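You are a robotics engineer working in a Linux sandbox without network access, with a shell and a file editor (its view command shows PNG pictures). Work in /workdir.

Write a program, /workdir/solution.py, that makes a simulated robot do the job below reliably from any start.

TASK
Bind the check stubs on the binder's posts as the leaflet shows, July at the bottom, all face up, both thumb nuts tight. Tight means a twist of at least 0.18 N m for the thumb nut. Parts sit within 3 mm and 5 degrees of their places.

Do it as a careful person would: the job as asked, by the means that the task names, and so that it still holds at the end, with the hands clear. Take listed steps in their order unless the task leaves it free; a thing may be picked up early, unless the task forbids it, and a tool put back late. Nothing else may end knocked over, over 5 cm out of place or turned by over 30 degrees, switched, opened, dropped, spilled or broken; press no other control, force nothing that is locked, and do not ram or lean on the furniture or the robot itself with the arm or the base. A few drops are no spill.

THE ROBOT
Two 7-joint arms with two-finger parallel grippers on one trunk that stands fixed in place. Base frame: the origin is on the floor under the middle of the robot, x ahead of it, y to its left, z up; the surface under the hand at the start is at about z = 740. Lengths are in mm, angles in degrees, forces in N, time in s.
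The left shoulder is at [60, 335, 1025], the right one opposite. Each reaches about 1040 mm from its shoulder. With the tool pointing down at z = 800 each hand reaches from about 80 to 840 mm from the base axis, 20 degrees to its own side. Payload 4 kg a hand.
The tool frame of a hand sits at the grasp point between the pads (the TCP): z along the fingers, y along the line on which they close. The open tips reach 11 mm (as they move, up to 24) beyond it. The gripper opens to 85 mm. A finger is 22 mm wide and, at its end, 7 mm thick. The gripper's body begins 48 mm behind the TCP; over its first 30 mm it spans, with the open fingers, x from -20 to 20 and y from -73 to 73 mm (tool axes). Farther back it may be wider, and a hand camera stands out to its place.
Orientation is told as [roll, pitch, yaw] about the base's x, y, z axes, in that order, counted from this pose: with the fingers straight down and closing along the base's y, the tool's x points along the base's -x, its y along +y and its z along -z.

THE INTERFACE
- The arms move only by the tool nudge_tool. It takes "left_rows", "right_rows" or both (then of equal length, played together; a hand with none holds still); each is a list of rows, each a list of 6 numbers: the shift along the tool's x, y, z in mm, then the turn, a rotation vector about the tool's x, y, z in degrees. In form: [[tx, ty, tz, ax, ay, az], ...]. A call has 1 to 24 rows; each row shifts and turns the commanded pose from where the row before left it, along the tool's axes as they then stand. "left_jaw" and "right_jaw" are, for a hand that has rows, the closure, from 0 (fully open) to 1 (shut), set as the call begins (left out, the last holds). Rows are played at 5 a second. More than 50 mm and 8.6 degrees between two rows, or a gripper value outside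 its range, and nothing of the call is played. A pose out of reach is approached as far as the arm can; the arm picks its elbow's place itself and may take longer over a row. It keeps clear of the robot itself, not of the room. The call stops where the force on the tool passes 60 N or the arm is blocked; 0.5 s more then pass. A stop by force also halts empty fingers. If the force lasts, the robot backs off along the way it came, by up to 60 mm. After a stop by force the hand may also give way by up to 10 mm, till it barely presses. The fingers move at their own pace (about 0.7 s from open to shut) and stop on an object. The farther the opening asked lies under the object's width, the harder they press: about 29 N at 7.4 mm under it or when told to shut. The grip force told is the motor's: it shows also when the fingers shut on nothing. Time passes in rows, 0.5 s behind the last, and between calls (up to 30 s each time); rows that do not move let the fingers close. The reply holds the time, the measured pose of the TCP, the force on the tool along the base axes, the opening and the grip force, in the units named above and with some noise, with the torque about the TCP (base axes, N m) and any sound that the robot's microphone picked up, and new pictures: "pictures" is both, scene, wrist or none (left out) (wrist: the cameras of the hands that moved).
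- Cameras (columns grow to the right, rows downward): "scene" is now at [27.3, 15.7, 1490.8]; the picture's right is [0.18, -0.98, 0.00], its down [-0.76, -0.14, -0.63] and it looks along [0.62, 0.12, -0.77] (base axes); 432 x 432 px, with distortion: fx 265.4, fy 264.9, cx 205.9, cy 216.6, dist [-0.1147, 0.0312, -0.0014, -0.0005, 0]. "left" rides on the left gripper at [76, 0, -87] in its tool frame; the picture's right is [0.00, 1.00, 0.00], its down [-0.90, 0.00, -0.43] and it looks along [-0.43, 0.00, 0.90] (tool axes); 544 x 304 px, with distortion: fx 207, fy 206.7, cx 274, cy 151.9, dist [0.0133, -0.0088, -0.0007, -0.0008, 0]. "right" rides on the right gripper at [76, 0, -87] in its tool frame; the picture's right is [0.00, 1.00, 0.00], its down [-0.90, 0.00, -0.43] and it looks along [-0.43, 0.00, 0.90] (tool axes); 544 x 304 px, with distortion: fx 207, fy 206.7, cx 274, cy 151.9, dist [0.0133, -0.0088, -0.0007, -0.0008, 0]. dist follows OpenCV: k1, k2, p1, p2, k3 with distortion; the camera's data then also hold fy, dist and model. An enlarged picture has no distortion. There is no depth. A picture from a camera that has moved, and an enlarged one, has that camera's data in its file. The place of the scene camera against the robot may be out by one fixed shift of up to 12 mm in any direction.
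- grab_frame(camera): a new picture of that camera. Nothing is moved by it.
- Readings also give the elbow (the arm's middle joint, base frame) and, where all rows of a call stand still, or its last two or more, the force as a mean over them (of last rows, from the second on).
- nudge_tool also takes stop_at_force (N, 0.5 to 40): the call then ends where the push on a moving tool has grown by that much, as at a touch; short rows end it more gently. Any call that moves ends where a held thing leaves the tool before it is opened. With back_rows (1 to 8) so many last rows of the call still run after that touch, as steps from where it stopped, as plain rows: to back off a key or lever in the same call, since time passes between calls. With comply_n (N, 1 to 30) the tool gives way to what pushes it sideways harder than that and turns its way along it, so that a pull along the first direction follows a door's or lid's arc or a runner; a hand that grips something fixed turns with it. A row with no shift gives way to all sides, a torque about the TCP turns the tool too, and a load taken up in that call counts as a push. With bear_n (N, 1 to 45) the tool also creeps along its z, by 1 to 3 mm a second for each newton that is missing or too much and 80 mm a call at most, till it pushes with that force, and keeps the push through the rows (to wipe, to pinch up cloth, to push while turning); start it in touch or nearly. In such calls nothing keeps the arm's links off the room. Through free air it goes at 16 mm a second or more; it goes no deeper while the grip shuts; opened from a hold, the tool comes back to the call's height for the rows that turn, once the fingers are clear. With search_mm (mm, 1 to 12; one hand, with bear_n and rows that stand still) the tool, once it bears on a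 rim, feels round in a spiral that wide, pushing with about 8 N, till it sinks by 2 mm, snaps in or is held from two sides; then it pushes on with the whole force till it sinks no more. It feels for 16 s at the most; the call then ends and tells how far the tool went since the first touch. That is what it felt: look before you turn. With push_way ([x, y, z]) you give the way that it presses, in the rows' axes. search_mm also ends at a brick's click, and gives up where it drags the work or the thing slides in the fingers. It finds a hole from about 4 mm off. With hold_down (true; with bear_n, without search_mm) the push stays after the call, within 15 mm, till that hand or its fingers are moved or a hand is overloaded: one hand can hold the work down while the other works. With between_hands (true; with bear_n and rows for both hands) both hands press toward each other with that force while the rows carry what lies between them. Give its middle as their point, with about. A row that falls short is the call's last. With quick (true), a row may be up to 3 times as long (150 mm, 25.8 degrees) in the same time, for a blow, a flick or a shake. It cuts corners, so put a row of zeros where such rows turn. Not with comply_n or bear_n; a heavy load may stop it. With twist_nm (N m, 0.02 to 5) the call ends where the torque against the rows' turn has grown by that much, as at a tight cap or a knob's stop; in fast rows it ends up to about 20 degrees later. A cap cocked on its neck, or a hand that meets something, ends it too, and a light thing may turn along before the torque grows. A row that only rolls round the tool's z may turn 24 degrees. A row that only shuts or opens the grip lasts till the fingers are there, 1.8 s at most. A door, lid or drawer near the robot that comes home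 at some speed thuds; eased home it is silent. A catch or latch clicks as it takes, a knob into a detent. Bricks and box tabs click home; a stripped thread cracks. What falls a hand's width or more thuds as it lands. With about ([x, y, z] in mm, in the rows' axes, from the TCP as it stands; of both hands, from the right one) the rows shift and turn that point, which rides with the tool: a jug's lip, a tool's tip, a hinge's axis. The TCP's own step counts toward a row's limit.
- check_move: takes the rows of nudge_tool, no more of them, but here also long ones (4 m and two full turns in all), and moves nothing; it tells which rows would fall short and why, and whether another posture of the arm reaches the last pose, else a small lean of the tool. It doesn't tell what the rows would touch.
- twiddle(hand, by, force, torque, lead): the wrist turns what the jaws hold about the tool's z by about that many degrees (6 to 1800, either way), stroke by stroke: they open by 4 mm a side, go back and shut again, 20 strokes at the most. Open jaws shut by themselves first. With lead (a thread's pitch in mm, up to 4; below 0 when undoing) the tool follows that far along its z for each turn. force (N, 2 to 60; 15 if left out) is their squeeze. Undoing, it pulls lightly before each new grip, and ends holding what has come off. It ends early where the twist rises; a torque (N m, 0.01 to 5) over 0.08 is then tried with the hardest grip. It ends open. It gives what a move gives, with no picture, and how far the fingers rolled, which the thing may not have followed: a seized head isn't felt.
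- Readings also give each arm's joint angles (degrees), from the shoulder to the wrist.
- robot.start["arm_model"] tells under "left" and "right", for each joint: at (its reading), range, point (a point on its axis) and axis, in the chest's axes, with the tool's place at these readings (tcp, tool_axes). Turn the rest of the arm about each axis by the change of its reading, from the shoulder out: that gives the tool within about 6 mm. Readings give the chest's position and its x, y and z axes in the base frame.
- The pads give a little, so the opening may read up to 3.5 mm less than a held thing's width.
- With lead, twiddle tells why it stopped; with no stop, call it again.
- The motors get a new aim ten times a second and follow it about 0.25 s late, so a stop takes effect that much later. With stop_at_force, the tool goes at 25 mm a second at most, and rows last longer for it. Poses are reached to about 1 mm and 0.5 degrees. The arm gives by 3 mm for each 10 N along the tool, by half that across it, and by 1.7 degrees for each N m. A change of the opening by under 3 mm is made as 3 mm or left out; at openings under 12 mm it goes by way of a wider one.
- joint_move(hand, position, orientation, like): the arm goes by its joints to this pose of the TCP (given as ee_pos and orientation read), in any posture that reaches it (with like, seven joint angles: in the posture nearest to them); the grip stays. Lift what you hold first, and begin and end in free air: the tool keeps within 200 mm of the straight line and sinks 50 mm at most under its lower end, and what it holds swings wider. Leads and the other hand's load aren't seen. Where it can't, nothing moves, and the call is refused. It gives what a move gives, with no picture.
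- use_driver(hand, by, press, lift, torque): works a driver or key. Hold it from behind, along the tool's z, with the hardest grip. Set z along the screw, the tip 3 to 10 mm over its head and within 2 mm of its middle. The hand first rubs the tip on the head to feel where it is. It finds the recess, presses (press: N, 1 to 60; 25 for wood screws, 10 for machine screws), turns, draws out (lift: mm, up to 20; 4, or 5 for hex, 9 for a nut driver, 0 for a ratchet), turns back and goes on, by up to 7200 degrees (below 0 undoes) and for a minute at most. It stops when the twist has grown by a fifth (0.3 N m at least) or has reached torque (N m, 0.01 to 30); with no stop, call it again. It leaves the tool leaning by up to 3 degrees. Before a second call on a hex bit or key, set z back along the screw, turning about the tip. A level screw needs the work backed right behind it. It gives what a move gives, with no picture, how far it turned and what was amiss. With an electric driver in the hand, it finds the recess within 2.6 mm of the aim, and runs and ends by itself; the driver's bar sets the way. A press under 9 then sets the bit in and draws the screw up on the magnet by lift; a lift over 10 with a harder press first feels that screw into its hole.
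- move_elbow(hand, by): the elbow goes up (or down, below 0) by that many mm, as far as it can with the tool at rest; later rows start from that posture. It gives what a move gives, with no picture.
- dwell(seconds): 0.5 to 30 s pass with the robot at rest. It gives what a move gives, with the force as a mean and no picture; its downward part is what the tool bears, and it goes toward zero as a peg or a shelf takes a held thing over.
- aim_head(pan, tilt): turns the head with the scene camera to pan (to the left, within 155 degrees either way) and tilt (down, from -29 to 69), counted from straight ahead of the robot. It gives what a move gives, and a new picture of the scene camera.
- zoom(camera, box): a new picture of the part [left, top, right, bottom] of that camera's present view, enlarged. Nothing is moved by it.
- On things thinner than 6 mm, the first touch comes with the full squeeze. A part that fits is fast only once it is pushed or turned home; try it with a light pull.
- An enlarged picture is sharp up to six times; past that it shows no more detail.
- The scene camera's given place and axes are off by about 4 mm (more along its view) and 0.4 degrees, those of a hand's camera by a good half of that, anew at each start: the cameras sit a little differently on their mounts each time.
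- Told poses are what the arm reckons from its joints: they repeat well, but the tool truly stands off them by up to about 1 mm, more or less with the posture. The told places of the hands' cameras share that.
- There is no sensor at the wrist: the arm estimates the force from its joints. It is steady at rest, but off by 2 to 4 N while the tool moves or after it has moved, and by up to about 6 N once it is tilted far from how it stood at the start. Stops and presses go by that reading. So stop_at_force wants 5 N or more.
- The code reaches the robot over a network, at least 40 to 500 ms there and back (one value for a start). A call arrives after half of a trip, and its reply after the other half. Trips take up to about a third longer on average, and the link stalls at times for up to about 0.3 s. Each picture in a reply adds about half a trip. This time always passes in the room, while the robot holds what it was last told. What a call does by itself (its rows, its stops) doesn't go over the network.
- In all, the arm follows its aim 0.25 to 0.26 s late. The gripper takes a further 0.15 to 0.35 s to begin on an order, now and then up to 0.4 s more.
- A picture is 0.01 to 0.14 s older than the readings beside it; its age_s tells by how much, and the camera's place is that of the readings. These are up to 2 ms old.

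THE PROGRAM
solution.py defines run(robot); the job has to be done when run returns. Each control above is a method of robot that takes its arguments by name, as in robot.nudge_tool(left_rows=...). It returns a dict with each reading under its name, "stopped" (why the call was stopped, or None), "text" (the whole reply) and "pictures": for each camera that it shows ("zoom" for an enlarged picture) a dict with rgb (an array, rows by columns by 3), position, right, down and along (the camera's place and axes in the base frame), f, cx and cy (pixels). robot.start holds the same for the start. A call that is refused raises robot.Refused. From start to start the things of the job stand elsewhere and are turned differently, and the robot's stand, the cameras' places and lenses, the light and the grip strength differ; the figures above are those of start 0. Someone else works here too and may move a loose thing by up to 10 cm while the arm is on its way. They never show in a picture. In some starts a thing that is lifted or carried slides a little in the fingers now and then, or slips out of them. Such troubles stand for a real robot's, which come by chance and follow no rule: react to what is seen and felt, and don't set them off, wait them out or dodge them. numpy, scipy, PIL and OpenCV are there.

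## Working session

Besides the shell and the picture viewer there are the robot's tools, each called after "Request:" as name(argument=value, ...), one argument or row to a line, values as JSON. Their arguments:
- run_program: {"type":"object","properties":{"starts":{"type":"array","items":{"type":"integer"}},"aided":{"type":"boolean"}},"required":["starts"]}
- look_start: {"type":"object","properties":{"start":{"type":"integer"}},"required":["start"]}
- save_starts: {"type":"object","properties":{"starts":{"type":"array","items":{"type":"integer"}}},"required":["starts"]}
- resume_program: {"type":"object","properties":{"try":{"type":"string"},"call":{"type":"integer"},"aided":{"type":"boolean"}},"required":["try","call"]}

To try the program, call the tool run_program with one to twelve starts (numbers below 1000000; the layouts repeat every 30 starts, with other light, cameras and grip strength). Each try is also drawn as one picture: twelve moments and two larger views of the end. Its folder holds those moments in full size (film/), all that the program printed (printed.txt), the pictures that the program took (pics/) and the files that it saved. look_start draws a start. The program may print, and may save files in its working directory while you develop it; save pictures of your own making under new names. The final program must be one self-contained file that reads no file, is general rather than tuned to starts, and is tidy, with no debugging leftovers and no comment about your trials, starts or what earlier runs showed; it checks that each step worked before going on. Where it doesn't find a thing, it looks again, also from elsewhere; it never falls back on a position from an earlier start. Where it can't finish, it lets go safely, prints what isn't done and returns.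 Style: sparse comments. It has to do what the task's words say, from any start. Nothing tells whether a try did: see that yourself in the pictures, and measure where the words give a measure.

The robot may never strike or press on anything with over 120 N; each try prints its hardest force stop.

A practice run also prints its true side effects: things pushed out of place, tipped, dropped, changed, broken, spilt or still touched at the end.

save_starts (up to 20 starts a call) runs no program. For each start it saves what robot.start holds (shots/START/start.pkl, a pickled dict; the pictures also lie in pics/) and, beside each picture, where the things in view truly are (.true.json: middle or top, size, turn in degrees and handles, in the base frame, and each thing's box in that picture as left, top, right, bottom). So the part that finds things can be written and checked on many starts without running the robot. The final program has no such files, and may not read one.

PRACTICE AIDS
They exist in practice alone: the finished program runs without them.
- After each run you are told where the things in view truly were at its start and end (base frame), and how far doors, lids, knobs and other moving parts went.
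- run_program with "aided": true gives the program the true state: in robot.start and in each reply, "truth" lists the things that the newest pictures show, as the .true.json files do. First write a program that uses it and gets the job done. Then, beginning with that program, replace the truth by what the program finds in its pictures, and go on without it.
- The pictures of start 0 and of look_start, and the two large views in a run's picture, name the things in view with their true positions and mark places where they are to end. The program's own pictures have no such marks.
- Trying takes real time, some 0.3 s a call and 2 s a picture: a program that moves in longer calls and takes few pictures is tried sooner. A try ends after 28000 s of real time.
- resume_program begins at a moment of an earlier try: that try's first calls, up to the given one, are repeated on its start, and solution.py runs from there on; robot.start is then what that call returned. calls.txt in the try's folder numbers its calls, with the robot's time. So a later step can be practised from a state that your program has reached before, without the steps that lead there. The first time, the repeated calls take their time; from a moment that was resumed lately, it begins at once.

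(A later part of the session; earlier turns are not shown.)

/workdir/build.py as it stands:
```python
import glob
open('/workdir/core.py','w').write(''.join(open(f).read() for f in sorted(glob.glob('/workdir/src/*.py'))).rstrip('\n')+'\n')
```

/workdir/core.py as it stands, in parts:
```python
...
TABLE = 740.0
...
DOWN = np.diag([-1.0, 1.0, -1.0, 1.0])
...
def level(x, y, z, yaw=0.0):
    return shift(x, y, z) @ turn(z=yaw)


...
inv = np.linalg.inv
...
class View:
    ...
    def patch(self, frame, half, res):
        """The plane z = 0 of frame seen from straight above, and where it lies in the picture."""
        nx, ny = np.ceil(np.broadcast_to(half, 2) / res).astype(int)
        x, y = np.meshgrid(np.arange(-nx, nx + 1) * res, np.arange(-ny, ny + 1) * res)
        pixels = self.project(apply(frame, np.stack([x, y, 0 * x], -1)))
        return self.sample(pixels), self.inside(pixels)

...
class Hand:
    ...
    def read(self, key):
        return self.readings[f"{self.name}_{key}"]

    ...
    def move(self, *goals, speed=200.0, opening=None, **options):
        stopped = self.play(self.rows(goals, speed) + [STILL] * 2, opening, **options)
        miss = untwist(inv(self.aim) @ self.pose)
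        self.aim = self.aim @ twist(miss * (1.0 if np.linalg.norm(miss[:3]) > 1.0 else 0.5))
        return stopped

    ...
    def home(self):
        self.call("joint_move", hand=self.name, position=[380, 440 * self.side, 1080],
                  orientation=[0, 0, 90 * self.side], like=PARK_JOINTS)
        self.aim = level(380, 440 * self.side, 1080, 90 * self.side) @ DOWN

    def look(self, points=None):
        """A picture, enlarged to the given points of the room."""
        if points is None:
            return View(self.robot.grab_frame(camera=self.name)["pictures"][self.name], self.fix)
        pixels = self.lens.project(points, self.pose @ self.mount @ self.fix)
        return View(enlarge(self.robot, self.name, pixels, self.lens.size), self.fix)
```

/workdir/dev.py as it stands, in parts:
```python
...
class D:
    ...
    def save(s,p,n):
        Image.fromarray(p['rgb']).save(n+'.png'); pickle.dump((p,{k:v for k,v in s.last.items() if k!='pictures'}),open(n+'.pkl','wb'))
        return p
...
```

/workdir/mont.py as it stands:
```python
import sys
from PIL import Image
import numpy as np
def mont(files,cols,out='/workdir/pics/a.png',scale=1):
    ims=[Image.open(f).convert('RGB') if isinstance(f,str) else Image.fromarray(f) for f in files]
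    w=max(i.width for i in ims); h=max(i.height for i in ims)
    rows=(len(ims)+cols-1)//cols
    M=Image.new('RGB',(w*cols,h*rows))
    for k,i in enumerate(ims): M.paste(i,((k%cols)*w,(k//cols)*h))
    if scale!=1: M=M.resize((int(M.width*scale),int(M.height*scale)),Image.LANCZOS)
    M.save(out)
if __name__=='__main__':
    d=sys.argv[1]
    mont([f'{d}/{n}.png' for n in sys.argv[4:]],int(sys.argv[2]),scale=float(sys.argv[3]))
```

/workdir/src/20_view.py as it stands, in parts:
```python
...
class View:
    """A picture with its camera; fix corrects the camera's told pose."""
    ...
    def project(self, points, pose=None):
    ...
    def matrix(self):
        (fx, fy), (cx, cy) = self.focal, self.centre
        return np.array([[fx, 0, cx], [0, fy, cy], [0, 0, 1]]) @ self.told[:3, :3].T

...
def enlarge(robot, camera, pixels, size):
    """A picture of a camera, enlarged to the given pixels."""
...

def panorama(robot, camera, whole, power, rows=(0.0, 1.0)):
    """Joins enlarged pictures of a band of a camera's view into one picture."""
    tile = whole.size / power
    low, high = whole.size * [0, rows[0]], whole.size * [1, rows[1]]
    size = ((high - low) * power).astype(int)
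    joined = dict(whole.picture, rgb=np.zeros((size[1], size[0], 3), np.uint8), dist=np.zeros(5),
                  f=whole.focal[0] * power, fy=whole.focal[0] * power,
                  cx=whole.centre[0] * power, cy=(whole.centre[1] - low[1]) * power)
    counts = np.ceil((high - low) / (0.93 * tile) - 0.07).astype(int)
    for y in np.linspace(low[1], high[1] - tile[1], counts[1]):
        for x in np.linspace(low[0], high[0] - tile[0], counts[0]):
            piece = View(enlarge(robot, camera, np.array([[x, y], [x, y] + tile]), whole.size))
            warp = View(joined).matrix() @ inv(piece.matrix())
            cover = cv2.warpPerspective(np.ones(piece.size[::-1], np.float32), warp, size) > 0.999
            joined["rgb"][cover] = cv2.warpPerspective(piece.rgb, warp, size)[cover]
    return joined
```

Request:
run_program(
  starts=[30,48],
  aided=true,
)

```text
start 30: the program ran to its end; ended at 28 s after 25 calls; force stops 0; side effects: none; picture: runs/023_start30/film.png
truly, at the start (base frame, mm): binder back middle [516.0, 87.0, 790.0], turned -113.0 degrees; july stub bundle middle [473.0, -256.0, 757.0], turned -84.0 degrees; august stub bundle middle [368.0, 445.0, 757.0], turned -91.0 degrees; september stub bundle middle [371.0, -108.0, 757.0], turned -88.0 degrees; third quarter divider middle [457.0, 283.0, 753.0], turned -88.0 degrees; october stub bundle middle [460.0, 443.0, 757.0], turned -90.0 degrees; november stub bundle middle [381.0, -262.0, 757.0], turned -87.0 degrees; december stub bundle middle [365.0, 291.0, 757.0], turned -94.0 degrees; fourth quarter divider middle [464.0, -108.0, 753.0], turned -84.0 degrees; binder cover middle [552.0, 441.0, 754.0], turned -91.0 degrees; post washer middle [555.0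, 354.0, 747.0], turned 99.0 degrees; post washer middle [591.0, 381.0, 747.0], turned -2.0 degrees; thumb nut middle [556.0, -116.0, 751.0], turned 94.0 degrees; thumb nut middle [559.0, -238.0, 751.0], turned -163.0 degrees; right stub tray middle [468.0, -182.0, 746.0], turned -86.0 degrees; binder leaflet middle [771.0, 79.0, 873.0], turned -85.0 degrees
truly, at the end (base frame, mm): binder back middle [516.0, 87.0, 790.0], turned -113.0 degrees; july stub bundle middle [473.0, -256.0, 757.0], turned -84.0 degrees; august stub bundle middle [368.0, 445.0, 757.0], turned -91.0 degrees; september stub bundle middle [371.0, -108.0, 757.0], turned -88.0 degrees; third quarter divider middle [457.0, 283.0, 753.0], turned -88.0 degrees; october stub bundle middle [460.0, 443.0, 757.0], turned -90.0 degrees; november stub bundle middle [381.0, -262.0, 757.0], turned -87.0 degrees; december stub bundle middle [365.0, 291.0, 757.0], turned -94.0 degrees; fourth quarter divider middle [464.0, -108.0, 753.0], turned -84.0 degrees; binder cover middle [552.0, 441.0, 754.0], turned -91.0 degrees; post washer middle [555.0, 354.0, 747.0], turned 99.0 degrees; post washer middle [591.0, 381.0, 747.0], turned -2.0 degrees; thumb nut middle [556.0, -116.0, 751.0], turned 94.0 degrees; thumb nut middle [559.0, -238.0, 751.0], turned -163.0 degrees; left stub tray middle [458.0, 363.0, 746.0], turned -91.0 degrees; right stub tray middle [468.0, -182.0, 746.0], turned -86.0 degrees

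start 48: the program ran to its end; ended at 22 s after 25 calls; force stops 0; side effects: none; picture: runs/023_start48/film.png
truly, at the start (base frame, mm): binder back middle [665.0, -1.0, 790.0], turned -74.0 degrees; july stub bundle middle [607.0, -358.0, 757.0], turned -93.0 degrees; august stub bundle middle [528.0, 350.0, 757.0], turned -90.0 degrees; september stub bundle middle [527.0, -197.0, 757.0], turned -97.0 degrees; third quarter divider middle [620.0, 190.0, 753.0], turned -87.0 degrees; october stub bundle middle [620.0, 350.0, 757.0], turned -89.0 degrees; november stub bundle middle [515.0, -350.0, 757.0], turned -96.0 degrees; december stub bundle middle [528.0, 196.0, 757.0], turned -93.0 degrees; fourth quarter divider middle [619.0, -210.0, 753.0], turned -93.0 degrees; binder cover middle [712.0, 350.0, 754.0], turned -90.0 degrees; post washer middle [829.0, 258.0, 743.0], turned -89.0 degrees; post washer middle [723.0, 182.0, 747.0], turned 158.0 degrees; thumb nut middle [707.0, -196.0, 751.0], turned 72.0 degrees; thumb nut middle [669.0, -328.0, 751.0], turned -169.0 degrees; right stub tray middle [612.0, -284.0, 746.0], turned -95.0 degrees; left stub tray middle [620.0, 270.0, 746.0], turned -90.0 degrees
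truly, at the end (base frame, mm): binder back middle [665.0, -1.0, 790.0], turned -74.0 degrees; july stub bundle middle [607.0, -358.0, 757.0], turned -93.0 degrees; august stub bundle middle [528.0, 350.0, 757.0], turned -90.0 degrees; september stub bundle middle [527.0, -197.0, 757.0], turned -97.0 degrees; third quarter divider middle [620.0, 190.0, 753.0], turned -87.0 degrees; october stub bundle middle [620.0, 350.0, 757.0], turned -89.0 degrees; november stub bundle middle [515.0, -350.0, 757.0], turned -96.0 degrees; december stub bundle middle [528.0, 196.0, 757.0], turned -93.0 degrees; fourth quarter divider middle [619.0, -210.0, 753.0], turned -93.0 degrees; binder cover middle [712.0, 350.0, 754.0], turned -90.0 degrees; post washer middle [829.0, 258.0, 743.0], turned -89.0 degrees; post washer middle [723.0, 182.0, 747.0], turned 158.0 degrees; thumb nut middle [707.0, -196.0, 751.0], turned 72.0 degrees; thumb nut middle [669.0, -328.0, 751.0], turned -169.0 degrees; right stub tray middle [612.0, -284.0, 746.0], turned -95.0 degrees; left stub tray middle [620.0, 270.0, 746.0], turned -90.0 degrees
```

```bash
cd /workdir && python3 - <<'EOF'
import pickle
from PIL import Image
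import numpy as np
d=pickle.load(open('runs/023_start48/survey.pkl','rb'))
for k in('scene','left','right'): print(k,d[k]['rgb'].shape)
a=Image.fromarray(d['scene']['rgb']); b=Image.fromarray(d['left']['rgb']); c=Image.fromarray(d['right']['rgb'])
M=Image.new('RGB',(max(a.width,b.width),a.height+b.height)); M.paste(a,(0,0)); M.paste(b,(0,a.height)); M.save('pics/a.png')
print([t['name'] for t in d['truth']])
EOF
```

```text
scene (824, 1555, 3)
left (562, 1006, 3)
right (562, 1006, 3)
['binder back', 'july stub bundle', 'august stub bundle', 'september stub bundle', 'third quarter divider', 'october stub bundle', 'november stub bundle', 'december stub bundle', 'fourth quarter divider', 'binder cover', 'post washer', 'post washer', 'thumb nut', 'thumb nut', 'right stub tray', 'left stub tray']
```

View /workdir/pics/a.png

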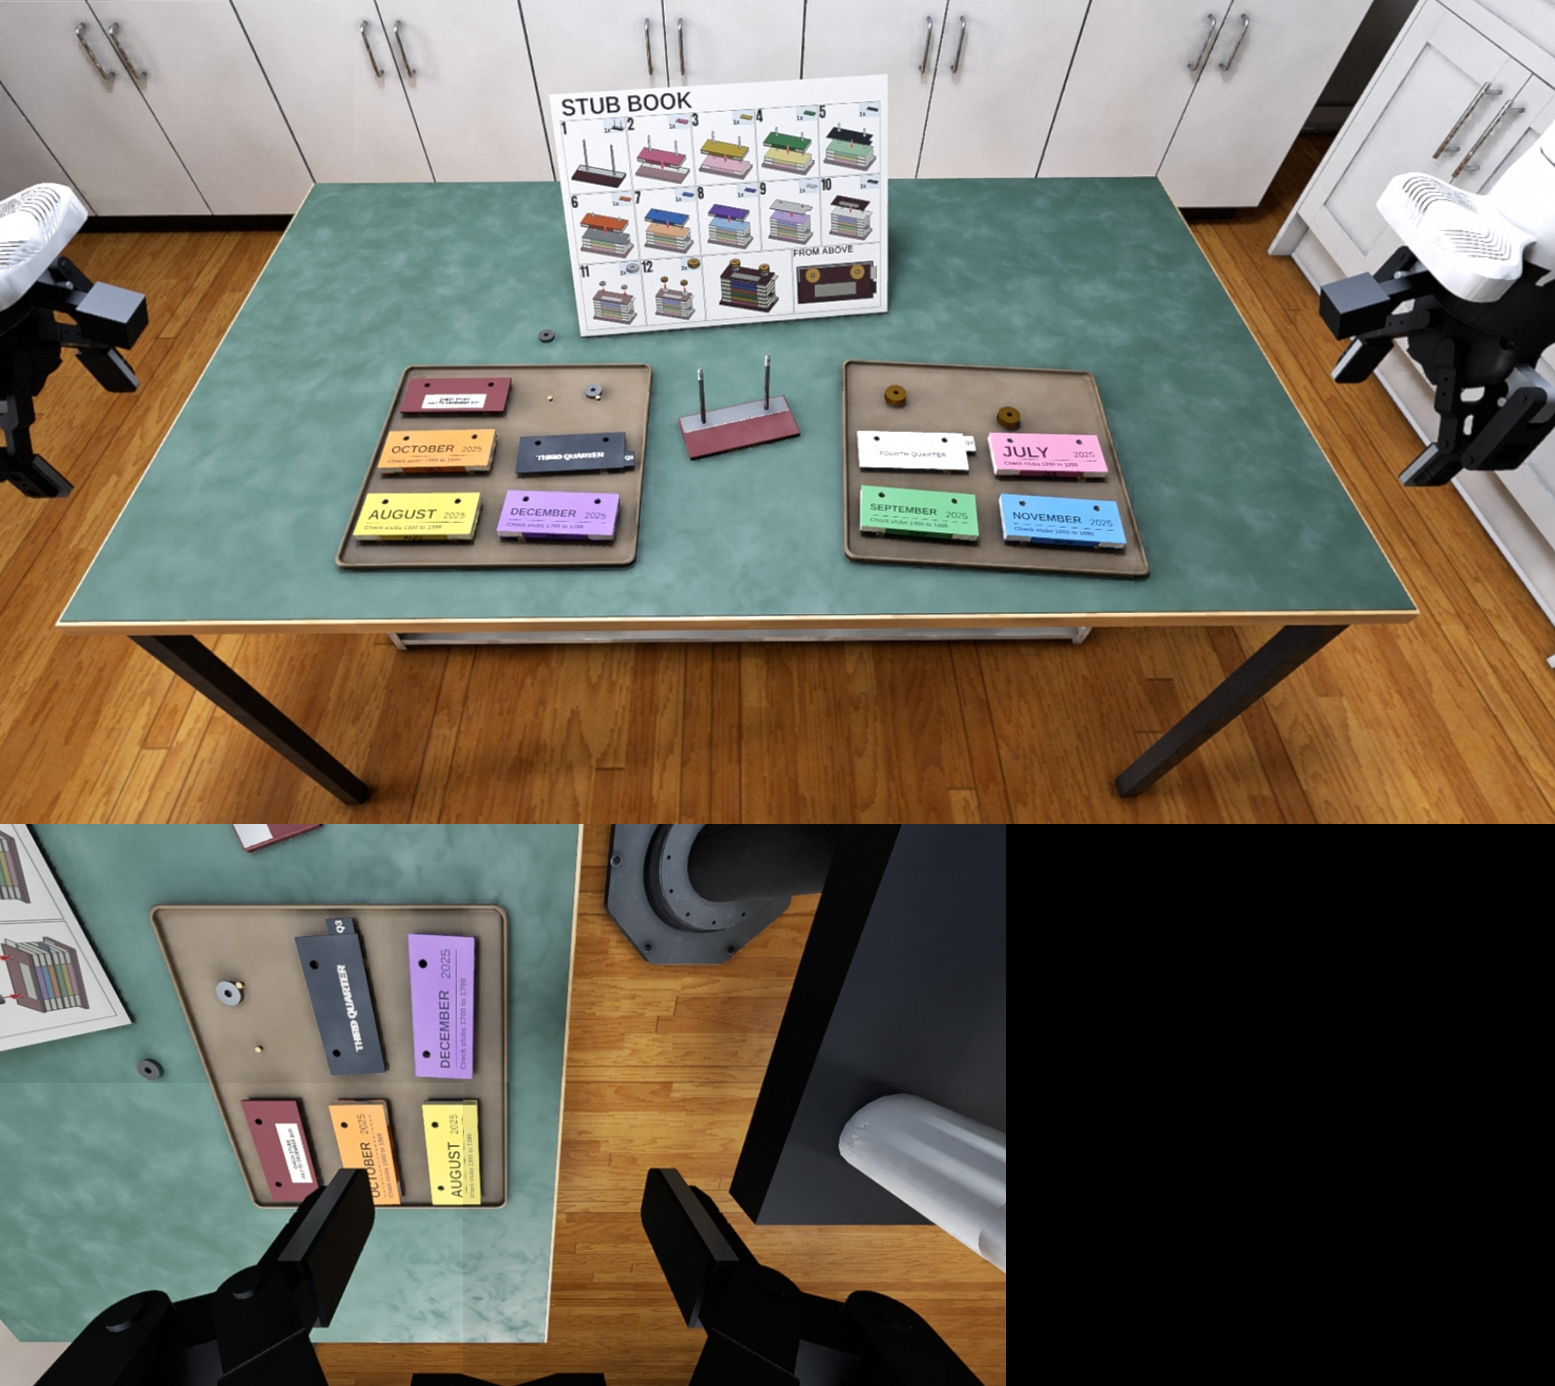

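```bash
cd /workdir && python3 - <<'EOF'
from PIL import Image
import numpy as np
from mont import mont
mont([np.array(Image.open(f'shots/{s}/pics/000_scene.png').convert('RGB').crop((20,90,412,340))) for s in range(30)],6,scale=0.62)
EOF
```

```text
(no output)
```

View /workdir/pics/a.png

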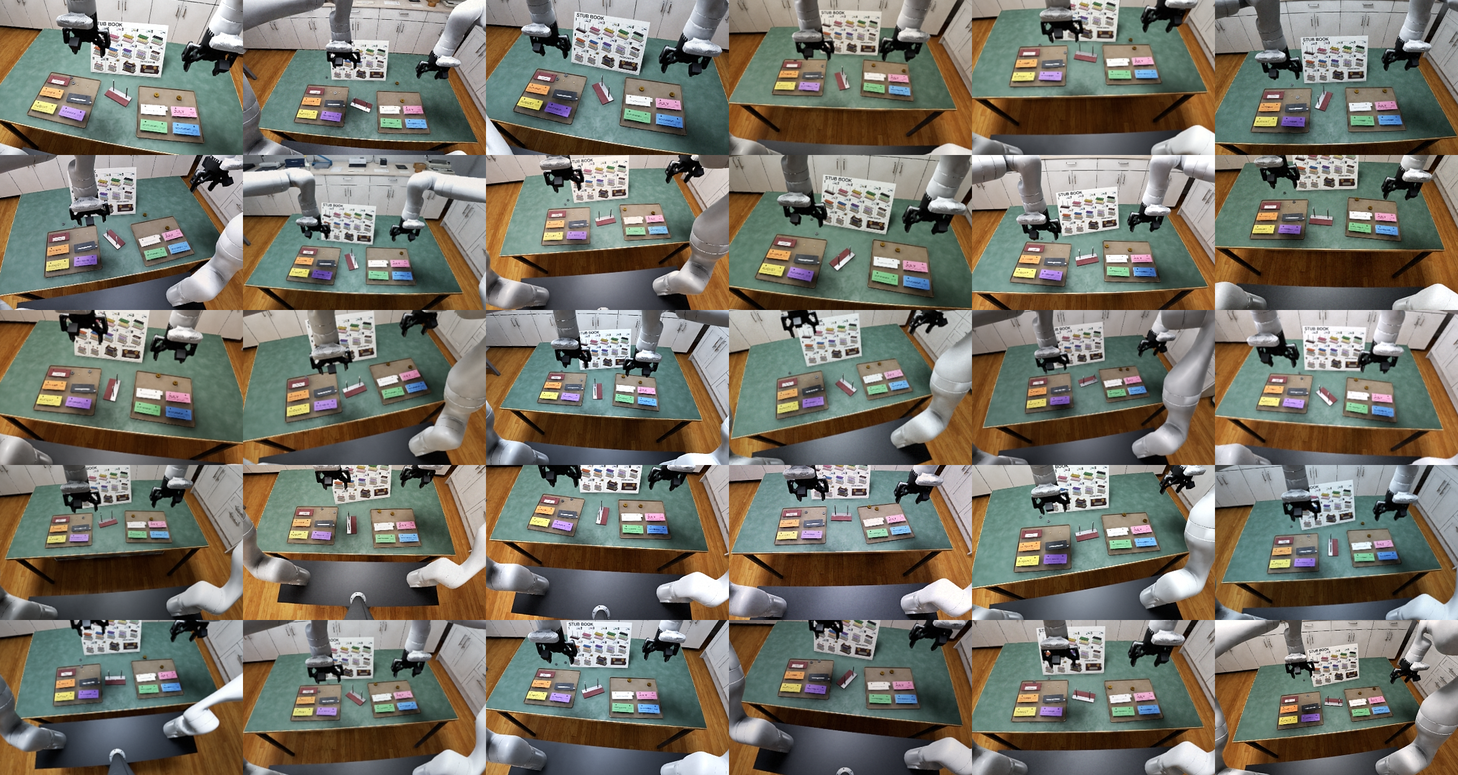

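```bash
cd /workdir && python3 - <<'EOF'
s=open('src/20_view.py').read()
a=s.index('def panorama(')
s=s[:a]+'''def panorama(robot, camera, whole, points, focal):
    """One picture of a region at the given focal length, joined from enlarged ones."""
    power = focal / whole.focal[0]
    tile = whole.size / power
    pixels = np.clip(whole.project(points), 0, whole.size)
    low = np.minimum(pixels.min(0), whole.size - tile)
    high = np.maximum(pixels.max(0), low + tile)
    size = ((high - low) * power).astype(int)
    cx, cy = (whole.centre - low) * power
    joined = dict(whole.picture, rgb=np.zeros((size[1], size[0], 3), np.uint8), dist=np.zeros(5),
                  f=focal, fy=focal, cx=cx, cy=cy)
    counts = np.ceil((high - low) / (0.93 * tile) - 0.08).astype(int)
    for y in np.linspace(low[1], high[1] - tile[1], counts[1]):
        for x in np.linspace(low[0], high[0] - tile[0], counts[0]):
            piece = View(enlarge(robot, camera, np.array([[x, y], [x, y] + tile]), whole.size))
            warp = View(joined).matrix() @ inv(piece.matrix())
            cover = cv2.warpPerspective(np.ones(piece.size[::-1], np.float32), warp, size) > 0.999
            joined["rgb"][cover] = cv2.warpPerspective(piece.rgb, warp, size)[cover]
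    return joined


'''
open('src/20_view.py','w').write(s)
EOF
python3 build.py
cat > exp8.py <<'EOF'
from exp1 import *
AREA=[(x,y,TABLE) for x in (190,1000) for y in (-640,0,640)]+[(1000,0,900)]
def run(robot):
    rd=dict(robot.start); H={n:Hand(robot,rd,n) for n in ('left','right')}
    for h in H.values(): h.home()
    r=robot.aim_head(pan=0,tilt=52); T=list(r.get('truth',[]))
    out={}
    whole=View(r['pictures']['scene'])
    out['whole']=whole.picture
    out['scene']=panorama(robot,'scene',whole,AREA,900)
    for n,h in H.items():
        h.move(level(540,230*h.side,1000,90*h.side)@DOWN,speed=240)
        out[n]=panorama(robot,n,h.look(),AREA,380)
        h.move(level(380,440*h.side,1080,90*h.side)@DOWN,speed=240)
    out['truth']=T
    pickle.dump(out,open('survey.pkl','wb'))
EOF
python3 - <<'EOF'
import pickle,numpy as np
for s in range(30):
    p=pickle.load(open(f'/workdir/shots/{s}/start.pkl','rb'))['pictures']
    print(s,np.round(p['scene']['position']),p['scene']['rgb'].shape[:2],round(p['scene']['f']),p['left']['rgb'].shape[:2],round(p['left']['f']),round(p['right']['f']),end=' ; ' if s%2==0 else '\n')
EOF
```

```text
0 [  27.   16. 1491.] (432, 432) 265 (304, 544) 207 207 ; 1 [  30.    6. 1492.] (432, 432) 200 (304, 544) 207 207
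2 [  26.   15. 1489.] (432, 432) 265 (304, 544) 207 207 ; 3 [  25.    3. 1487.] (432, 432) 228 (304, 544) 207 207
4 [  19.   -2. 1480.] (432, 432) 246 (304, 544) 207 207 ; 5 [  32.   -2. 1495.] (432, 432) 234 (304, 544) 207 207
6 [  20.  -14. 1482.] (432, 432) 224 (304, 544) 207 207 ; 7 [  36.    3. 1501.] (432, 432) 204 (304, 544) 207 207
8 [  15.   -6. 1476.] (432, 432) 204 (304, 544) 207 207 ; 9 [  30.    8. 1492.] (432, 432) 261 (304, 544) 207 207
10 [ 3.300e+01 -1.000e+00  1.497e+03] (432, 432) 233 (304, 544) 207 207 ; 11 [1.800e+01 1.000e+00 1.478e+03] (432, 432) 242 (304, 544) 207 207
12 [  21.   10. 1482.] (432, 432) 264 (304, 544) 207 207 ; 13 [  17.  -16. 1480.] (432, 432) 229 (304, 544) 207 207
14 [  26.    5. 1487.] (432, 432) 202 (304, 544) 207 207 ; 15 [  16.  -17. 1479.] (432, 432) 209 (304, 544) 207 207
16 [  21.  -12. 1483.] (432, 432) 200 (304, 544) 207 207 ; 17 [  25.    5. 1486.] (432, 432) 223 (304, 544) 207 207
18 [  20.   -5. 1481.] (432, 432) 211 (304, 544) 207 207 ; 19 [5.000e+00 1.000e+00 1.468e+03] (432, 432) 195 (304, 544) 207 207
20 [   8.    4. 1470.] (432, 432) 214 (304, 544) 207 207 ; 21 [  15.   -2. 1476.] (432, 432) 222 (304, 544) 207 207
22 [  16.  -13. 1478.] (432, 432) 230 (304, 544) 207 207 ; 23 [  25.   -5. 1486.] (432, 432) 215 (304, 544) 207 207
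24 [   5.   -6. 1468.] (432, 432) 198 (304, 544) 207 207 ; 25 [  25.   -5. 1486.] (432, 432) 218 (304, 544) 207 207
26 [  19.    7. 1480.] (432, 432) 222 (304, 544) 207 207 ; 27 [  12.    8. 1473.] (432, 432) 220 (304, 544) 207 207
28 [  20.   -2. 1481.] (432, 432) 229 (304, 544) 207 207 ; 29 [  26.  -10. 1488.] (432, 432) 191 (304, 544) 207 207
```

Request:
run_program(
  starts=[61,63,65,66,69,74,76,79,86,89],
)

```text
start 61: the program ran to its end; ended at 25 s after 25 calls; force stops 0; side effects: none; picture: runs/024_start61/film.png
truly, at the start (base frame, mm): binder back middle [428.0, 13.0, 790.0], turned 71.0 degrees; july stub bundle middle [403.0, -325.0, 757.0], turned -87.0 degrees; august stub bundle middle [328.0, 350.0, 757.0], turned -90.0 degrees; september stub bundle middle [308.0, -172.0, 757.0], turned -91.0 degrees; third quarter divider middle [420.0, 190.0, 753.0], turned -87.0 degrees; october stub bundle middle [420.0, 350.0, 757.0], turned -89.0 degrees; november stub bundle middle [311.0, -326.0, 757.0], turned -90.0 degrees; december stub bundle middle [328.0, 196.0, 757.0], turned -93.0 degrees; fourth quarter divider middle [401.0, -177.0, 753.0], turned -87.0 degrees; binder cover middle [512.0, 350.0, 754.0], turned -90.0 degrees; post washer middle [652.0, 302.0, 743.0], turned -130.0 degrees; post washer middle [509.0, 204.0, 747.0], turned -105.0 degrees; thumb nut middle [627.0, -250.0, 747.0], turned -7.0 degrees; thumb nut middle [471.0, -265.0, 751.0], turned -76.0 degrees; right stub tray middle [402.0, -251.0, 746.0], turned -89.0 degrees; binder leaflet middle [738.0, 51.0, 873.0], turned -88.0 degrees
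truly, at the end (base frame, mm): binder back middle [428.0, 13.0, 790.0], turned 71.0 degrees; july stub bundle middle [403.0, -325.0, 757.0], turned -87.0 degrees; august stub bundle middle [328.0, 350.0, 757.0], turned -90.0 degrees; september stub bundle middle [308.0, -172.0, 757.0], turned -91.0 degrees; third quarter divider middle [420.0, 190.0, 753.0], turned -87.0 degrees; october stub bundle middle [420.0, 350.0, 757.0], turned -89.0 degrees; november stub bundle middle [311.0, -326.0, 757.0], turned -90.0 degrees; december stub bundle middle [328.0, 196.0, 757.0], turned -93.0 degrees; fourth quarter divider middle [401.0, -177.0, 753.0], turned -87.0 degrees; binder cover middle [512.0, 350.0, 754.0], turned -90.0 degrees; post washer middle [652.0, 302.0, 743.0], turned -130.0 degrees; post washer middle [509.0, 204.0, 747.0], turned -105.0 degrees; thumb nut middle [627.0, -250.0, 747.0], turned -7.0 degrees; thumb nut middle [471.0, -265.0, 751.0], turned -76.0 degrees; left stub tray middle [420.0, 270.0, 746.0], turned -90.0 degrees; right stub tray middle [402.0, -251.0, 746.0], turned -89.0 degrees

start 63: the program ran to its end; ended at 22 s after 25 calls; force stops 0; side effects: none; picture: runs/024_start63/film.png
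truly, at the start (base frame, mm): binder back middle [550.0, 42.0, 790.0], turned -162.0 degrees; july stub bundle middle [565.0, -318.0, 757.0], turned -94.0 degrees; august stub bundle middle [486.0, 392.0, 757.0], turned -89.0 degrees; september stub bundle middle [489.0, -155.0, 757.0], turned -98.0 degrees; third quarter divider middle [580.0, 234.0, 753.0], turned -86.0 degrees; october stub bundle middle [578.0, 394.0, 757.0], turned -88.0 degrees; november stub bundle middle [474.0, -309.0, 757.0], turned -97.0 degrees; december stub bundle middle [488.0, 238.0, 757.0], turned -92.0 degrees; fourth quarter divider middle [580.0, -171.0, 753.0], turned -94.0 degrees; binder cover middle [670.0, 395.0, 754.0], turned -89.0 degrees; post washer middle [713.0, 388.0, 747.0], turned -172.0 degrees; post washer middle [666.0, 182.0, 747.0], turned 2.0 degrees; thumb nut middle [679.0, -170.0, 751.0], turned -78.0 degrees; thumb nut middle [636.0, -372.0, 751.0], turned -121.0 degrees; right stub tray middle [573.0, -244.0, 746.0], turned -96.0 degrees; left stub tray middle [579.0, 314.0, 746.0], turned -89.0 degrees
truly, at the end (base frame, mm): binder back middle [550.0, 42.0, 790.0], turned -162.0 degrees; july stub bundle middle [565.0, -318.0, 757.0], turned -94.0 degrees; august stub bundle middle [486.0, 392.0, 757.0], turned -89.0 degrees; september stub bundle middle [489.0, -155.0, 757.0], turned -98.0 degrees; third quarter divider middle [580.0, 234.0, 753.0], turned -86.0 degrees; october stub bundle middle [578.0, 394.0, 757.0], turned -88.0 degrees; november stub bundle middle [474.0, -309.0, 757.0], turned -97.0 degrees; december stub bundle middle [488.0, 238.0, 757.0], turned -92.0 degrees; fourth quarter divider middle [580.0, -171.0, 753.0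], turned -94.0 degrees; binder cover middle [670.0, 395.0, 754.0], turned -89.0 degrees; post washer middle [713.0, 388.0, 747.0], turned -172.0 degrees; post washer middle [666.0, 182.0, 747.0], turned 2.0 degrees; thumb nut middle [679.0, -170.0, 751.0], turned -78.0 degrees; thumb nut middle [636.0, -372.0, 751.0], turned -121.0 degrees; left stub tray middle [579.0, 314.0, 746.0], turned -89.0 degrees; right stub tray middle [573.0, -244.0, 746.0], turned -96.0 degrees

start 65: the program ran to its end; ended at 23 s after 25 calls; force stops 0; side effects: none; picture: runs/024_start65/film.png
truly, at the start (base frame, mm): binder back middle [523.0, 31.0, 790.0], turned -21.0 degrees; july stub bundle middle [464.0, -334.0, 757.0], turned -89.0 degrees; august stub bundle middle [378.0, 350.0, 757.0], turned -90.0 degrees; september stub bundle middle [376.0, -178.0, 757.0], turned -93.0 degrees; third quarter divider middle [470.0, 190.0, 753.0], turned -87.0 degrees; october stub bundle middle [470.0, 350.0, 757.0], turned -89.0 degrees; november stub bundle middle [372.0, -332.0, 757.0], turned -92.0 degrees; december stub bundle middle [378.0, 196.0, 757.0], turned -93.0 degrees; fourth quarter divider middle [468.0, -186.0, 753.0], turned -89.0 degrees; binder cover middle [562.0, 350.0, 754.0], turned -90.0 degrees; post washer middle [546.0, 196.0, 747.0], turned 90.0 degrees; post washer middle [653.0, 250.0, 743.0], turned 40.0 degrees; thumb nut middle [579.0, -175.0, 751.0], turned -57.0 degrees; thumb nut middle [578.0, -359.0, 751.0], turned -125.0 degrees; right stub tray middle [466.0, -260.0, 746.0], turned -91.0 degrees; left stub tray middle [470.0, 270.0, 746.0], turned -90.0 degrees
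truly, at the end (base frame, mm): binder back middle [523.0, 31.0, 790.0], turned -21.0 degrees; july stub bundle middle [464.0, -334.0, 757.0], turned -89.0 degrees; august stub bundle middle [378.0, 350.0, 757.0], turned -90.0 degrees; september stub bundle middle [376.0, -178.0, 757.0], turned -93.0 degrees; third quarter divider middle [470.0, 190.0, 753.0], turned -87.0 degrees; october stub bundle middle [470.0, 350.0, 757.0], turned -89.0 degrees; november stub bundle middle [372.0, -332.0, 757.0], turned -92.0 degrees; december stub bundle middle [378.0, 196.0, 757.0], turned -93.0 degrees; fourth quarter divider middle [468.0, -186.0, 753.0], turned -89.0 degrees; binder cover middle [562.0, 350.0, 754.0], turned -90.0 degrees; post washer middle [546.0, 196.0, 747.0], turned 90.0 degrees; post washer middle [653.0, 250.0, 743.0], turned 40.0 degrees; thumb nut middle [579.0, -175.0, 751.0], turned -57.0 degrees; thumb nut middle [578.0, -359.0, 751.0], turned -125.0 degrees; left stub tray middle [470.0, 270.0, 746.0], turned -90.0 degrees; right stub tray middle [466.0, -260.0, 746.0], turned -91.0 degrees

start 66: the program ran to its end; ended at 34 s after 25 calls; force stops 0; side effects: none; picture: runs/024_start66/film.png
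truly, at the start (base frame, mm): binder back middle [445.0, -84.0, 790.0], turned 32.0 degrees; july stub bundle middle [401.0, -448.0, 757.0], turned -84.0 degrees; august stub bundle middle [328.0, 250.0, 757.0], turned -90.0 degrees; september stub bundle middle [299.0, -300.0, 757.0], turned -88.0 degrees; third quarter divider middle [420.0, 90.0, 753.0], turned -87.0 degrees; october stub bundle middle [420.0, 250.0, 757.0], turned -89.0 degrees; november stub bundle middle [309.0, -453.0, 757.0], turned -87.0 degrees; december stub bundle middle [328.0, 96.0, 757.0], turned -93.0 degrees; fourth quarter divider middle [392.0, -300.0, 753.0], turned -84.0 degrees; binder cover middle [512.0, 250.0, 754.0], turned -90.0 degrees; post washer middle [590.0, 153.0, 743.0], turned -14.0 degrees; post washer middle [622.0, 229.0, 743.0], turned 52.0 degrees; thumb nut middle [596.0, -327.0, 747.0], turned -158.0 degrees; thumb nut middle [460.0, -439.0, 751.0], turned -131.0 degrees; right stub tray middle [396.0, -374.0, 746.0], turned -86.0 degrees; binder leaflet middle [738.0, -67.0, 873.0], turned -96.0 degrees
truly, at the end (base frame, mm): binder back middle [445.0, -84.0, 790.0], turned 32.0 degrees; july stub bundle middle [401.0, -448.0, 757.0], turned -84.0 degrees; august stub bundle middle [328.0, 250.0, 757.0], turned -90.0 degrees; september stub bundle middle [299.0, -300.0, 757.0], turned -88.0 degrees; third quarter divider middle [420.0, 90.0, 753.0], turned -87.0 degrees; october stub bundle middle [420.0, 250.0, 757.0], turned -89.0 degrees; november stub bundle middle [309.0, -453.0, 757.0], turned -87.0 degrees; december stub bundle middle [328.0, 96.0, 757.0], turned -93.0 degrees; fourth quarter divider middle [392.0, -300.0, 753.0], turned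 -84.0 degrees; binder cover middle [512.0, 250.0, 754.0], turned -90.0 degrees; post washer middle [590.0, 153.0, 743.0], turned -14.0 degrees; post washer middle [622.0, 229.0, 743.0], turned 52.0 degrees; thumb nut middle [596.0, -327.0, 747.0], turned -158.0 degrees; thumb nut middle [460.0, -439.0, 751.0], turned -131.0 degrees; right stub tray middle [396.0, -374.0, 746.0], turned -86.0 degrees; left stub tray middle [420.0, 170.0, 746.0], turned -90.0 degrees

start 69: the program ran to its end; ended at 18 s after 25 calls; force stops 0; side effects: none; picture: runs/024_start69/film.png
truly, at the start (base frame, mm): binder back middle [479.0, 57.0, 790.0], turned 141.0 degrees; july stub bundle middle [459.0, -325.0, 757.0], turned -94.0 degrees; august stub bundle middle [369.0, 407.0, 757.0], turned -93.0 degrees; september stub bundle middle [384.0, -162.0, 757.0], turned -98.0 degrees; third quarter divider middle [454.0, 243.0, 753.0], turned -90.0 degrees; october stub bundle middle [461.0, 403.0, 757.0], turned -92.0 degrees; november stub bundle middle [368.0, -315.0, 757.0], turned -97.0 degrees; december stub bundle middle [363.0, 253.0, 757.0], turned -96.0 degrees; fourth quarter divider middle [475.0, -177.0, 753.0], turned -94.0 degrees; binder cover middle [553.0, 399.0, 754.0], turned -93.0 degrees; post washer middle [763.0, 290.0, 743.0], turned -108.0 degrees; post washer middle [644.0, 231.0, 743.0], turned 102.0 degrees; thumb nut middle [592.0, -162.0, 751.0], turned 20.0 degrees; thumb nut middle [561.0, -245.0, 751.0], turned -73.0 degrees; right stub tray middle [467.0, -251.0, 746.0], turned -96.0 degrees; left stub tray middle [458.0, 323.0, 746.0], turned -93.0 degrees
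truly, at the end (base frame, mm): binder back middle [479.0, 57.0, 790.0], turned 141.0 degrees; july stub bundle middle [459.0, -325.0, 757.0], turned -94.0 degrees; august stub bundle middle [369.0, 407.0, 757.0], turned -93.0 degrees; september stub bundle middle [384.0, -162.0, 757.0], turned -98.0 degrees; third quarter divider middle [454.0, 243.0, 753.0], turned -90.0 degrees; october stub bundle middle [461.0, 403.0, 757.0], turned -92.0 degrees; november stub bundle middle [368.0, -315.0, 757.0], turned -97.0 degrees; december stub bundle middle [363.0, 253.0, 757.0], turned -96.0 degrees; fourth quarter divider middle [475.0, -177.0, 753.0], turned -94.0 degrees; binder cover middle [553.0, 399.0, 754.0], turned -93.0 degrees; post washer middle [763.0, 290.0, 743.0], turned -108.0 degrees; post washer middle [644.0, 231.0, 743.0], turned 102.0 degrees; thumb nut middle [592.0, -162.0, 751.0], turned 20.0 degrees; thumb nut middle [561.0, -245.0, 751.0], turned -73.0 degrees; left stub tray middle [458.0, 323.0, 746.0], turned -93.0 degrees; right stub tray middle [467.0, -251.0, 746.0], turned -96.0 degrees

start 74: the program ran to its end; ended at 27 s after 25 calls; force stops 0; side effects: none; picture: runs/024_start74/film.png
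truly, at the start (base frame, mm): binder back middle [551.0, 65.0, 790.0], turned 5.0 degrees; july stub bundle middle [567.0, -287.0, 757.0], turned -93.0 degrees; august stub bundle middle [478.0, 400.0, 757.0], turned -90.0 degrees; september stub bundle middle [489.0, -125.0, 757.0], turned -97.0 degrees; third quarter divider middle [570.0, 240.0, 753.0], turned -87.0 degrees; october stub bundle middle [570.0, 400.0, 757.0], turned -89.0 degrees; november stub bundle middle [476.0, -279.0, 757.0], turned -96.0 degrees; december stub bundle middle [478.0, 246.0, 757.0], turned -93.0 degrees; fourth quarter divider middle [580.0, -139.0, 753.0], turned -93.0 degrees; binder cover middle [662.0, 400.0, 754.0], turned -90.0 degrees; post washer middle [733.0, 379.0, 743.0], turned -82.0 degrees; post washer middle [645.0, 198.0, 747.0], turned -164.0 degrees; thumb nut middle [698.0, -125.0, 751.0], turned 19.0 degrees; thumb nut middle [647.0, -253.0, 751.0], turned 141.0 degrees; right stub tray middle [574.0, -213.0, 746.0], turned -95.0 degrees; left stub tray middle [570.0, 320.0, 746.0], turned -90.0 degrees
truly, at the end (base frame, mm): binder back middle [551.0, 65.0, 790.0], turned 5.0 degrees; july stub bundle middle [567.0, -287.0, 757.0], turned -93.0 degrees; august stub bundle middle [478.0, 400.0, 757.0], turned -90.0 degrees; september stub bundle middle [489.0, -125.0, 757.0], turned -97.0 degrees; third quarter divider middle [570.0, 240.0, 753.0], turned -87.0 degrees; october stub bundle middle [570.0, 400.0, 757.0], turned -89.0 degrees; november stub bundle middle [476.0, -279.0, 757.0], turned -96.0 degrees; december stub bundle middle [478.0, 246.0, 757.0], turned -93.0 degrees; fourth quarter divider middle [580.0, -139.0, 753.0], turned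 -93.0 degrees; binder cover middle [662.0, 400.0, 754.0], turned -90.0 degrees; post washer middle [733.0, 379.0, 743.0], turned -82.0 degrees; post washer middle [645.0, 198.0, 747.0], turned -164.0 degrees; thumb nut middle [698.0, -125.0, 751.0], turned 19.0 degrees; thumb nut middle [647.0, -253.0, 751.0], turned 141.0 degrees; left stub tray middle [570.0, 320.0, 746.0], turned -90.0 degrees

start 76: the program ran to its end; ended at 31 s after 25 calls; force stops 0; side effects: none; picture: runs/024_start76/film.png
truly, at the start (base frame, mm): binder back middle [570.0, -114.0, 790.0], turned 103.0 degrees; july stub bundle middle [520.0, -444.0, 757.0], turned -88.0 degrees; august stub bundle middle [428.0, 250.0, 757.0], turned -90.0 degrees; september stub bundle middle [428.0, -290.0, 757.0], turned -92.0 degrees; third quarter divider middle [520.0, 90.0, 753.0], turned -87.0 degrees; october stub bundle middle [520.0, 250.0, 757.0], turned -89.0 degrees; november stub bundle middle [428.0, -444.0, 757.0], turned -91.0 degrees; december stub bundle middle [428.0, 96.0, 757.0], turned -93.0 degrees; fourth quarter divider middle [520.0, -296.0, 753.0], turned -88.0 degrees; binder cover middle [612.0, 250.0, 754.0], turned -90.0 degrees; post washer middle [703.0, 200.0, 743.0], turned 49.0 degrees; post washer middle [687.0, 102.0, 743.0], turned 122.0 degrees; thumb nut middle [640.0, -388.0, 751.0], turned -73.0 degrees; thumb nut middle [635.0, -445.0, 751.0], turned 64.0 degrees; right stub tray middle [520.0, -370.0, 746.0], turned -90.0 degrees; left stub tray middle [520.0, 170.0, 746.0], turned -90.0 degrees
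truly, at the end (base frame, mm): binder back middle [570.0, -114.0, 790.0], turned 103.0 degrees; july stub bundle middle [520.0, -444.0, 757.0], turned -88.0 degrees; august stub bundle middle [428.0, 250.0, 757.0], turned -90.0 degrees; september stub bundle middle [428.0, -290.0, 757.0], turned -92.0 degrees; third quarter divider middle [520.0, 90.0, 753.0], turned -87.0 degrees; october stub bundle middle [520.0, 250.0, 757.0], turned -89.0 degrees; november stub bundle middle [428.0, -444.0, 757.0], turned -91.0 degrees; december stub bundle middle [428.0, 96.0, 757.0], turned -93.0 degrees; fourth quarter divider middle [520.0, -296.0, 753.0], turned -88.0 degrees; binder cover middle [612.0, 250.0, 754.0], turned -90.0 degrees; post washer middle [703.0, 200.0, 743.0], turned 49.0 degrees; post washer middle [687.0, 102.0, 743.0], turned 122.0 degrees; thumb nut middle [640.0, -388.0, 751.0], turned -73.0 degrees; thumb nut middle [635.0, -445.0, 751.0], turned 64.0 degrees; right stub tray middle [520.0, -370.0, 746.0], turned -90.0 degrees

start 79: the program ran to its end; ended at 23 s after 25 calls; force stops 0; side effects: none; picture: runs/024_start79/film.png
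truly, at the start (base frame, mm): binder back middle [417.0, 53.0, 790.0], turned 3.0 degrees; july stub bundle middle [414.0, -316.0, 757.0], turned -85.0 degrees; august stub bundle middle [329.0, 399.0, 757.0], turned -91.0 degrees; september stub bundle middle [312.0, -168.0, 757.0], turned -89.0 degrees; third quarter divider middle [419.0, 238.0, 753.0], turned -88.0 degrees; october stub bundle middle [421.0, 398.0, 757.0], turned -90.0 degrees; november stub bundle middle [322.0, -322.0, 757.0], turned -88.0 degrees; december stub bundle middle [326.0, 246.0, 757.0], turned -94.0 degrees; fourth quarter divider middle [405.0, -169.0, 753.0], turned -85.0 degrees; binder cover middle [513.0, 396.0, 754.0], turned -91.0 degrees; post washer middle [548.0, 276.0, 747.0], turned -79.0 degrees; post washer middle [518.0, 181.0, 747.0], turned 103.0 degrees; thumb nut middle [527.0, -141.0, 751.0], turned -102.0 degrees; thumb nut middle [510.0, -233.0, 751.0], turned -42.0 degrees; right stub tray middle [409.0, -242.0, 746.0], turned -87.0 degrees; left stub tray middle [420.0, 318.0, 746.0], turned -91.0 degrees
truly, at the end (base frame, mm): binder back middle [417.0, 53.0, 790.0], turned 3.0 degrees; july stub bundle middle [414.0, -316.0, 757.0], turned -85.0 degrees; august stub bundle middle [329.0, 399.0, 757.0], turned -91.0 degrees; september stub bundle middle [312.0, -168.0, 757.0], turned -89.0 degrees; third quarter divider middle [419.0, 238.0, 753.0], turned -88.0 degrees; october stub bundle middle [421.0, 398.0, 757.0], turned -90.0 degrees; november stub bundle middle [322.0, -322.0, 757.0], turned -88.0 degrees; december stub bundle middle [326.0, 246.0, 757.0], turned -94.0 degrees; fourth quarter divider middle [405.0, -169.0, 753.0], turned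 -85.0 degrees; binder cover middle [513.0, 396.0, 754.0], turned -91.0 degrees; post washer middle [548.0, 276.0, 747.0], turned -79.0 degrees; post washer middle [518.0, 181.0, 747.0], turned 103.0 degrees; thumb nut middle [527.0, -141.0, 751.0], turned -102.0 degrees; thumb nut middle [510.0, -233.0, 751.0], turned -42.0 degrees; left stub tray middle [420.0, 318.0, 746.0], turned -91.0 degrees; right stub tray middle [409.0, -242.0, 746.0], turned -87.0 degrees

start 86: the program ran to its end; ended at 19 s after 25 calls; force stops 0; side effects: none; picture: runs/024_start86/film.png
truly, at the start (base frame, mm): binder back middle [504.0, 103.0, 790.0], turned -63.0 degrees; july stub bundle middle [495.0, -236.0, 757.0], turned -85.0 degrees; august stub bundle middle [428.0, 450.0, 757.0], turned -90.0 degrees; september stub bundle middle [394.0, -88.0, 757.0], turned -89.0 degrees; third quarter divider middle [520.0, 290.0, 753.0], turned -87.0 degrees; october stub bundle middle [520.0, 450.0, 757.0], turned -89.0 degrees; november stub bundle middle [403.0, -242.0, 757.0], turned -88.0 degrees; december stub bundle middle [428.0, 296.0, 757.0], turned -93.0 degrees; fourth quarter divider middle [487.0, -89.0, 753.0], turned -85.0 degrees; binder cover middle [612.0, 450.0, 754.0], turned -90.0 degrees; post washer middle [722.0, 409.0, 743.0], turned 10.0 degrees; post washer middle [745.0, 342.0, 743.0], turned -72.0 degrees; thumb nut middle [610.0, -130.0, 751.0], turned 65.0 degrees; thumb nut middle [589.0, -263.0, 751.0], turned -66.0 degrees; left stub tray middle [520.0, 370.0, 746.0], turned -90.0 degrees; right stub tray middle [491.0, -163.0, 746.0], turned -87.0 degrees
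truly, at the end (base frame, mm): binder back middle [504.0, 103.0, 790.0], turned -63.0 degrees; july stub bundle middle [495.0, -236.0, 757.0], turned -85.0 degrees; august stub bundle middle [428.0, 450.0, 757.0], turned -90.0 degrees; september stub bundle middle [394.0, -88.0, 757.0], turned -89.0 degrees; third quarter divider middle [520.0, 290.0, 753.0], turned -87.0 degrees; october stub bundle middle [520.0, 450.0, 757.0], turned -89.0 degrees; november stub bundle middle [403.0, -242.0, 757.0], turned -88.0 degrees; december stub bundle middle [428.0, 296.0, 757.0], turned -93.0 degrees; fourth quarter divider middle [487.0, -89.0, 753.0], turned -85.0 degrees; binder cover middle [612.0, 450.0, 754.0], turned -90.0 degrees; post washer middle [745.0, 342.0, 743.0], turned -72.0 degrees; thumb nut middle [610.0, -130.0, 751.0], turned 65.0 degrees; thumb nut middle [589.0, -263.0, 751.0], turned -66.0 degrees; left stub tray middle [520.0, 370.0, 746.0], turned -90.0 degrees

start 89: the program ran to its end; ended at 25 s after 25 calls; force stops 0; side effects: none; picture: runs/024_start89/film.png
truly, at the start (base frame, mm): binder back middle [551.0, -110.0, 790.0], turned 78.0 degrees; july stub bundle middle [520.0, -444.0, 757.0], turned -88.0 degrees; august stub bundle middle [426.0, 222.0, 757.0], turned -89.0 degrees; september stub bundle middle [428.0, -290.0, 757.0], turned -92.0 degrees; third quarter divider middle [521.0, 64.0, 753.0], turned -86.0 degrees; october stub bundle middle [518.0, 224.0, 757.0], turned -88.0 degrees; november stub bundle middle [428.0, -444.0, 757.0], turned -91.0 degrees; december stub bundle middle [429.0, 68.0, 757.0], turned -92.0 degrees; fourth quarter divider middle [520.0, -296.0, 753.0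], turned -88.0 degrees; binder cover middle [610.0, 225.0, 754.0], turned -89.0 degrees; post washer middle [636.0, 87.0, 747.0], turned 138.0 degrees; post washer middle [824.0, 121.0, 743.0], turned 36.0 degrees; thumb nut middle [607.0, -334.0, 751.0], turned 105.0 degrees; thumb nut middle [640.0, -470.0, 751.0], turned -6.0 degrees; right stub tray middle [520.0, -370.0, 746.0], turned -90.0 degrees; left stub tray middle [519.0, 144.0, 746.0], turned -89.0 degrees
truly, at the end (base frame, mm): binder back middle [551.0, -110.0, 790.0], turned 78.0 degrees; july stub bundle middle [520.0, -444.0, 757.0], turned -88.0 degrees; august stub bundle middle [426.0, 222.0, 757.0], turned -89.0 degrees; september stub bundle middle [428.0, -290.0, 757.0], turned -92.0 degrees; third quarter divider middle [521.0, 64.0, 753.0], turned -86.0 degrees; october stub bundle middle [518.0, 224.0, 757.0], turned -88.0 degrees; november stub bundle middle [428.0, -444.0, 757.0], turned -91.0 degrees; december stub bundle middle [429.0, 68.0, 757.0], turned -92.0 degrees; fourth quarter divider middle [520.0, -296.0, 753.0], turned -88.0 degrees; binder cover middle [610.0, 225.0, 754.0], turned -89.0 degrees; post washer middle [636.0, 87.0, 747.0], turned 138.0 degrees; post washer middle [824.0, 121.0, 743.0], turned 36.0 degrees; thumb nut middle [607.0, -334.0, 751.0], turned 105.0 degrees; thumb nut middle [640.0, -470.0, 751.0], turned -6.0 degrees; right stub tray middle [520.0, -370.0, 746.0], turned -90.0 degrees
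```

```bash
cd /workdir
python3 - <<'EOF'
import pickle,glob
from PIL import Image
import numpy as np, cv2
from core import *
from mont import mont
ims=[]
for f in sorted(glob.glob('runs/02[34]_start*/survey.pkl')):
    d=pickle.load(open(f,'rb')); v=View(d['scene'])
    im,seen=v.patch(level(580,0,750,-90),(640,400),2.5)
    ims.append(np.clip(im*seen[...,None],0,255).astype(np.uint8)[::-1]); print(f,v.size)
mont(ims,3)
EOF
```

```text
runs/023_start30/survey.pkl [1555  824]
runs/023_start48/survey.pkl [1555  824]
runs/024_start61/survey.pkl [1520  757]
runs/024_start63/survey.pkl [1493  757]
runs/024_start65/survey.pkl [1519  757]
runs/024_start66/survey.pkl [1508  757]
runs/024_start69/survey.pkl [1519  757]
runs/024_start74/survey.pkl [1519  757]
runs/024_start76/survey.pkl [1520  757]
runs/024_start79/survey.pkl [1519  757]
runs/024_start86/survey.pkl [1519  757]
runs/024_start89/survey.pkl [1454  757]
```

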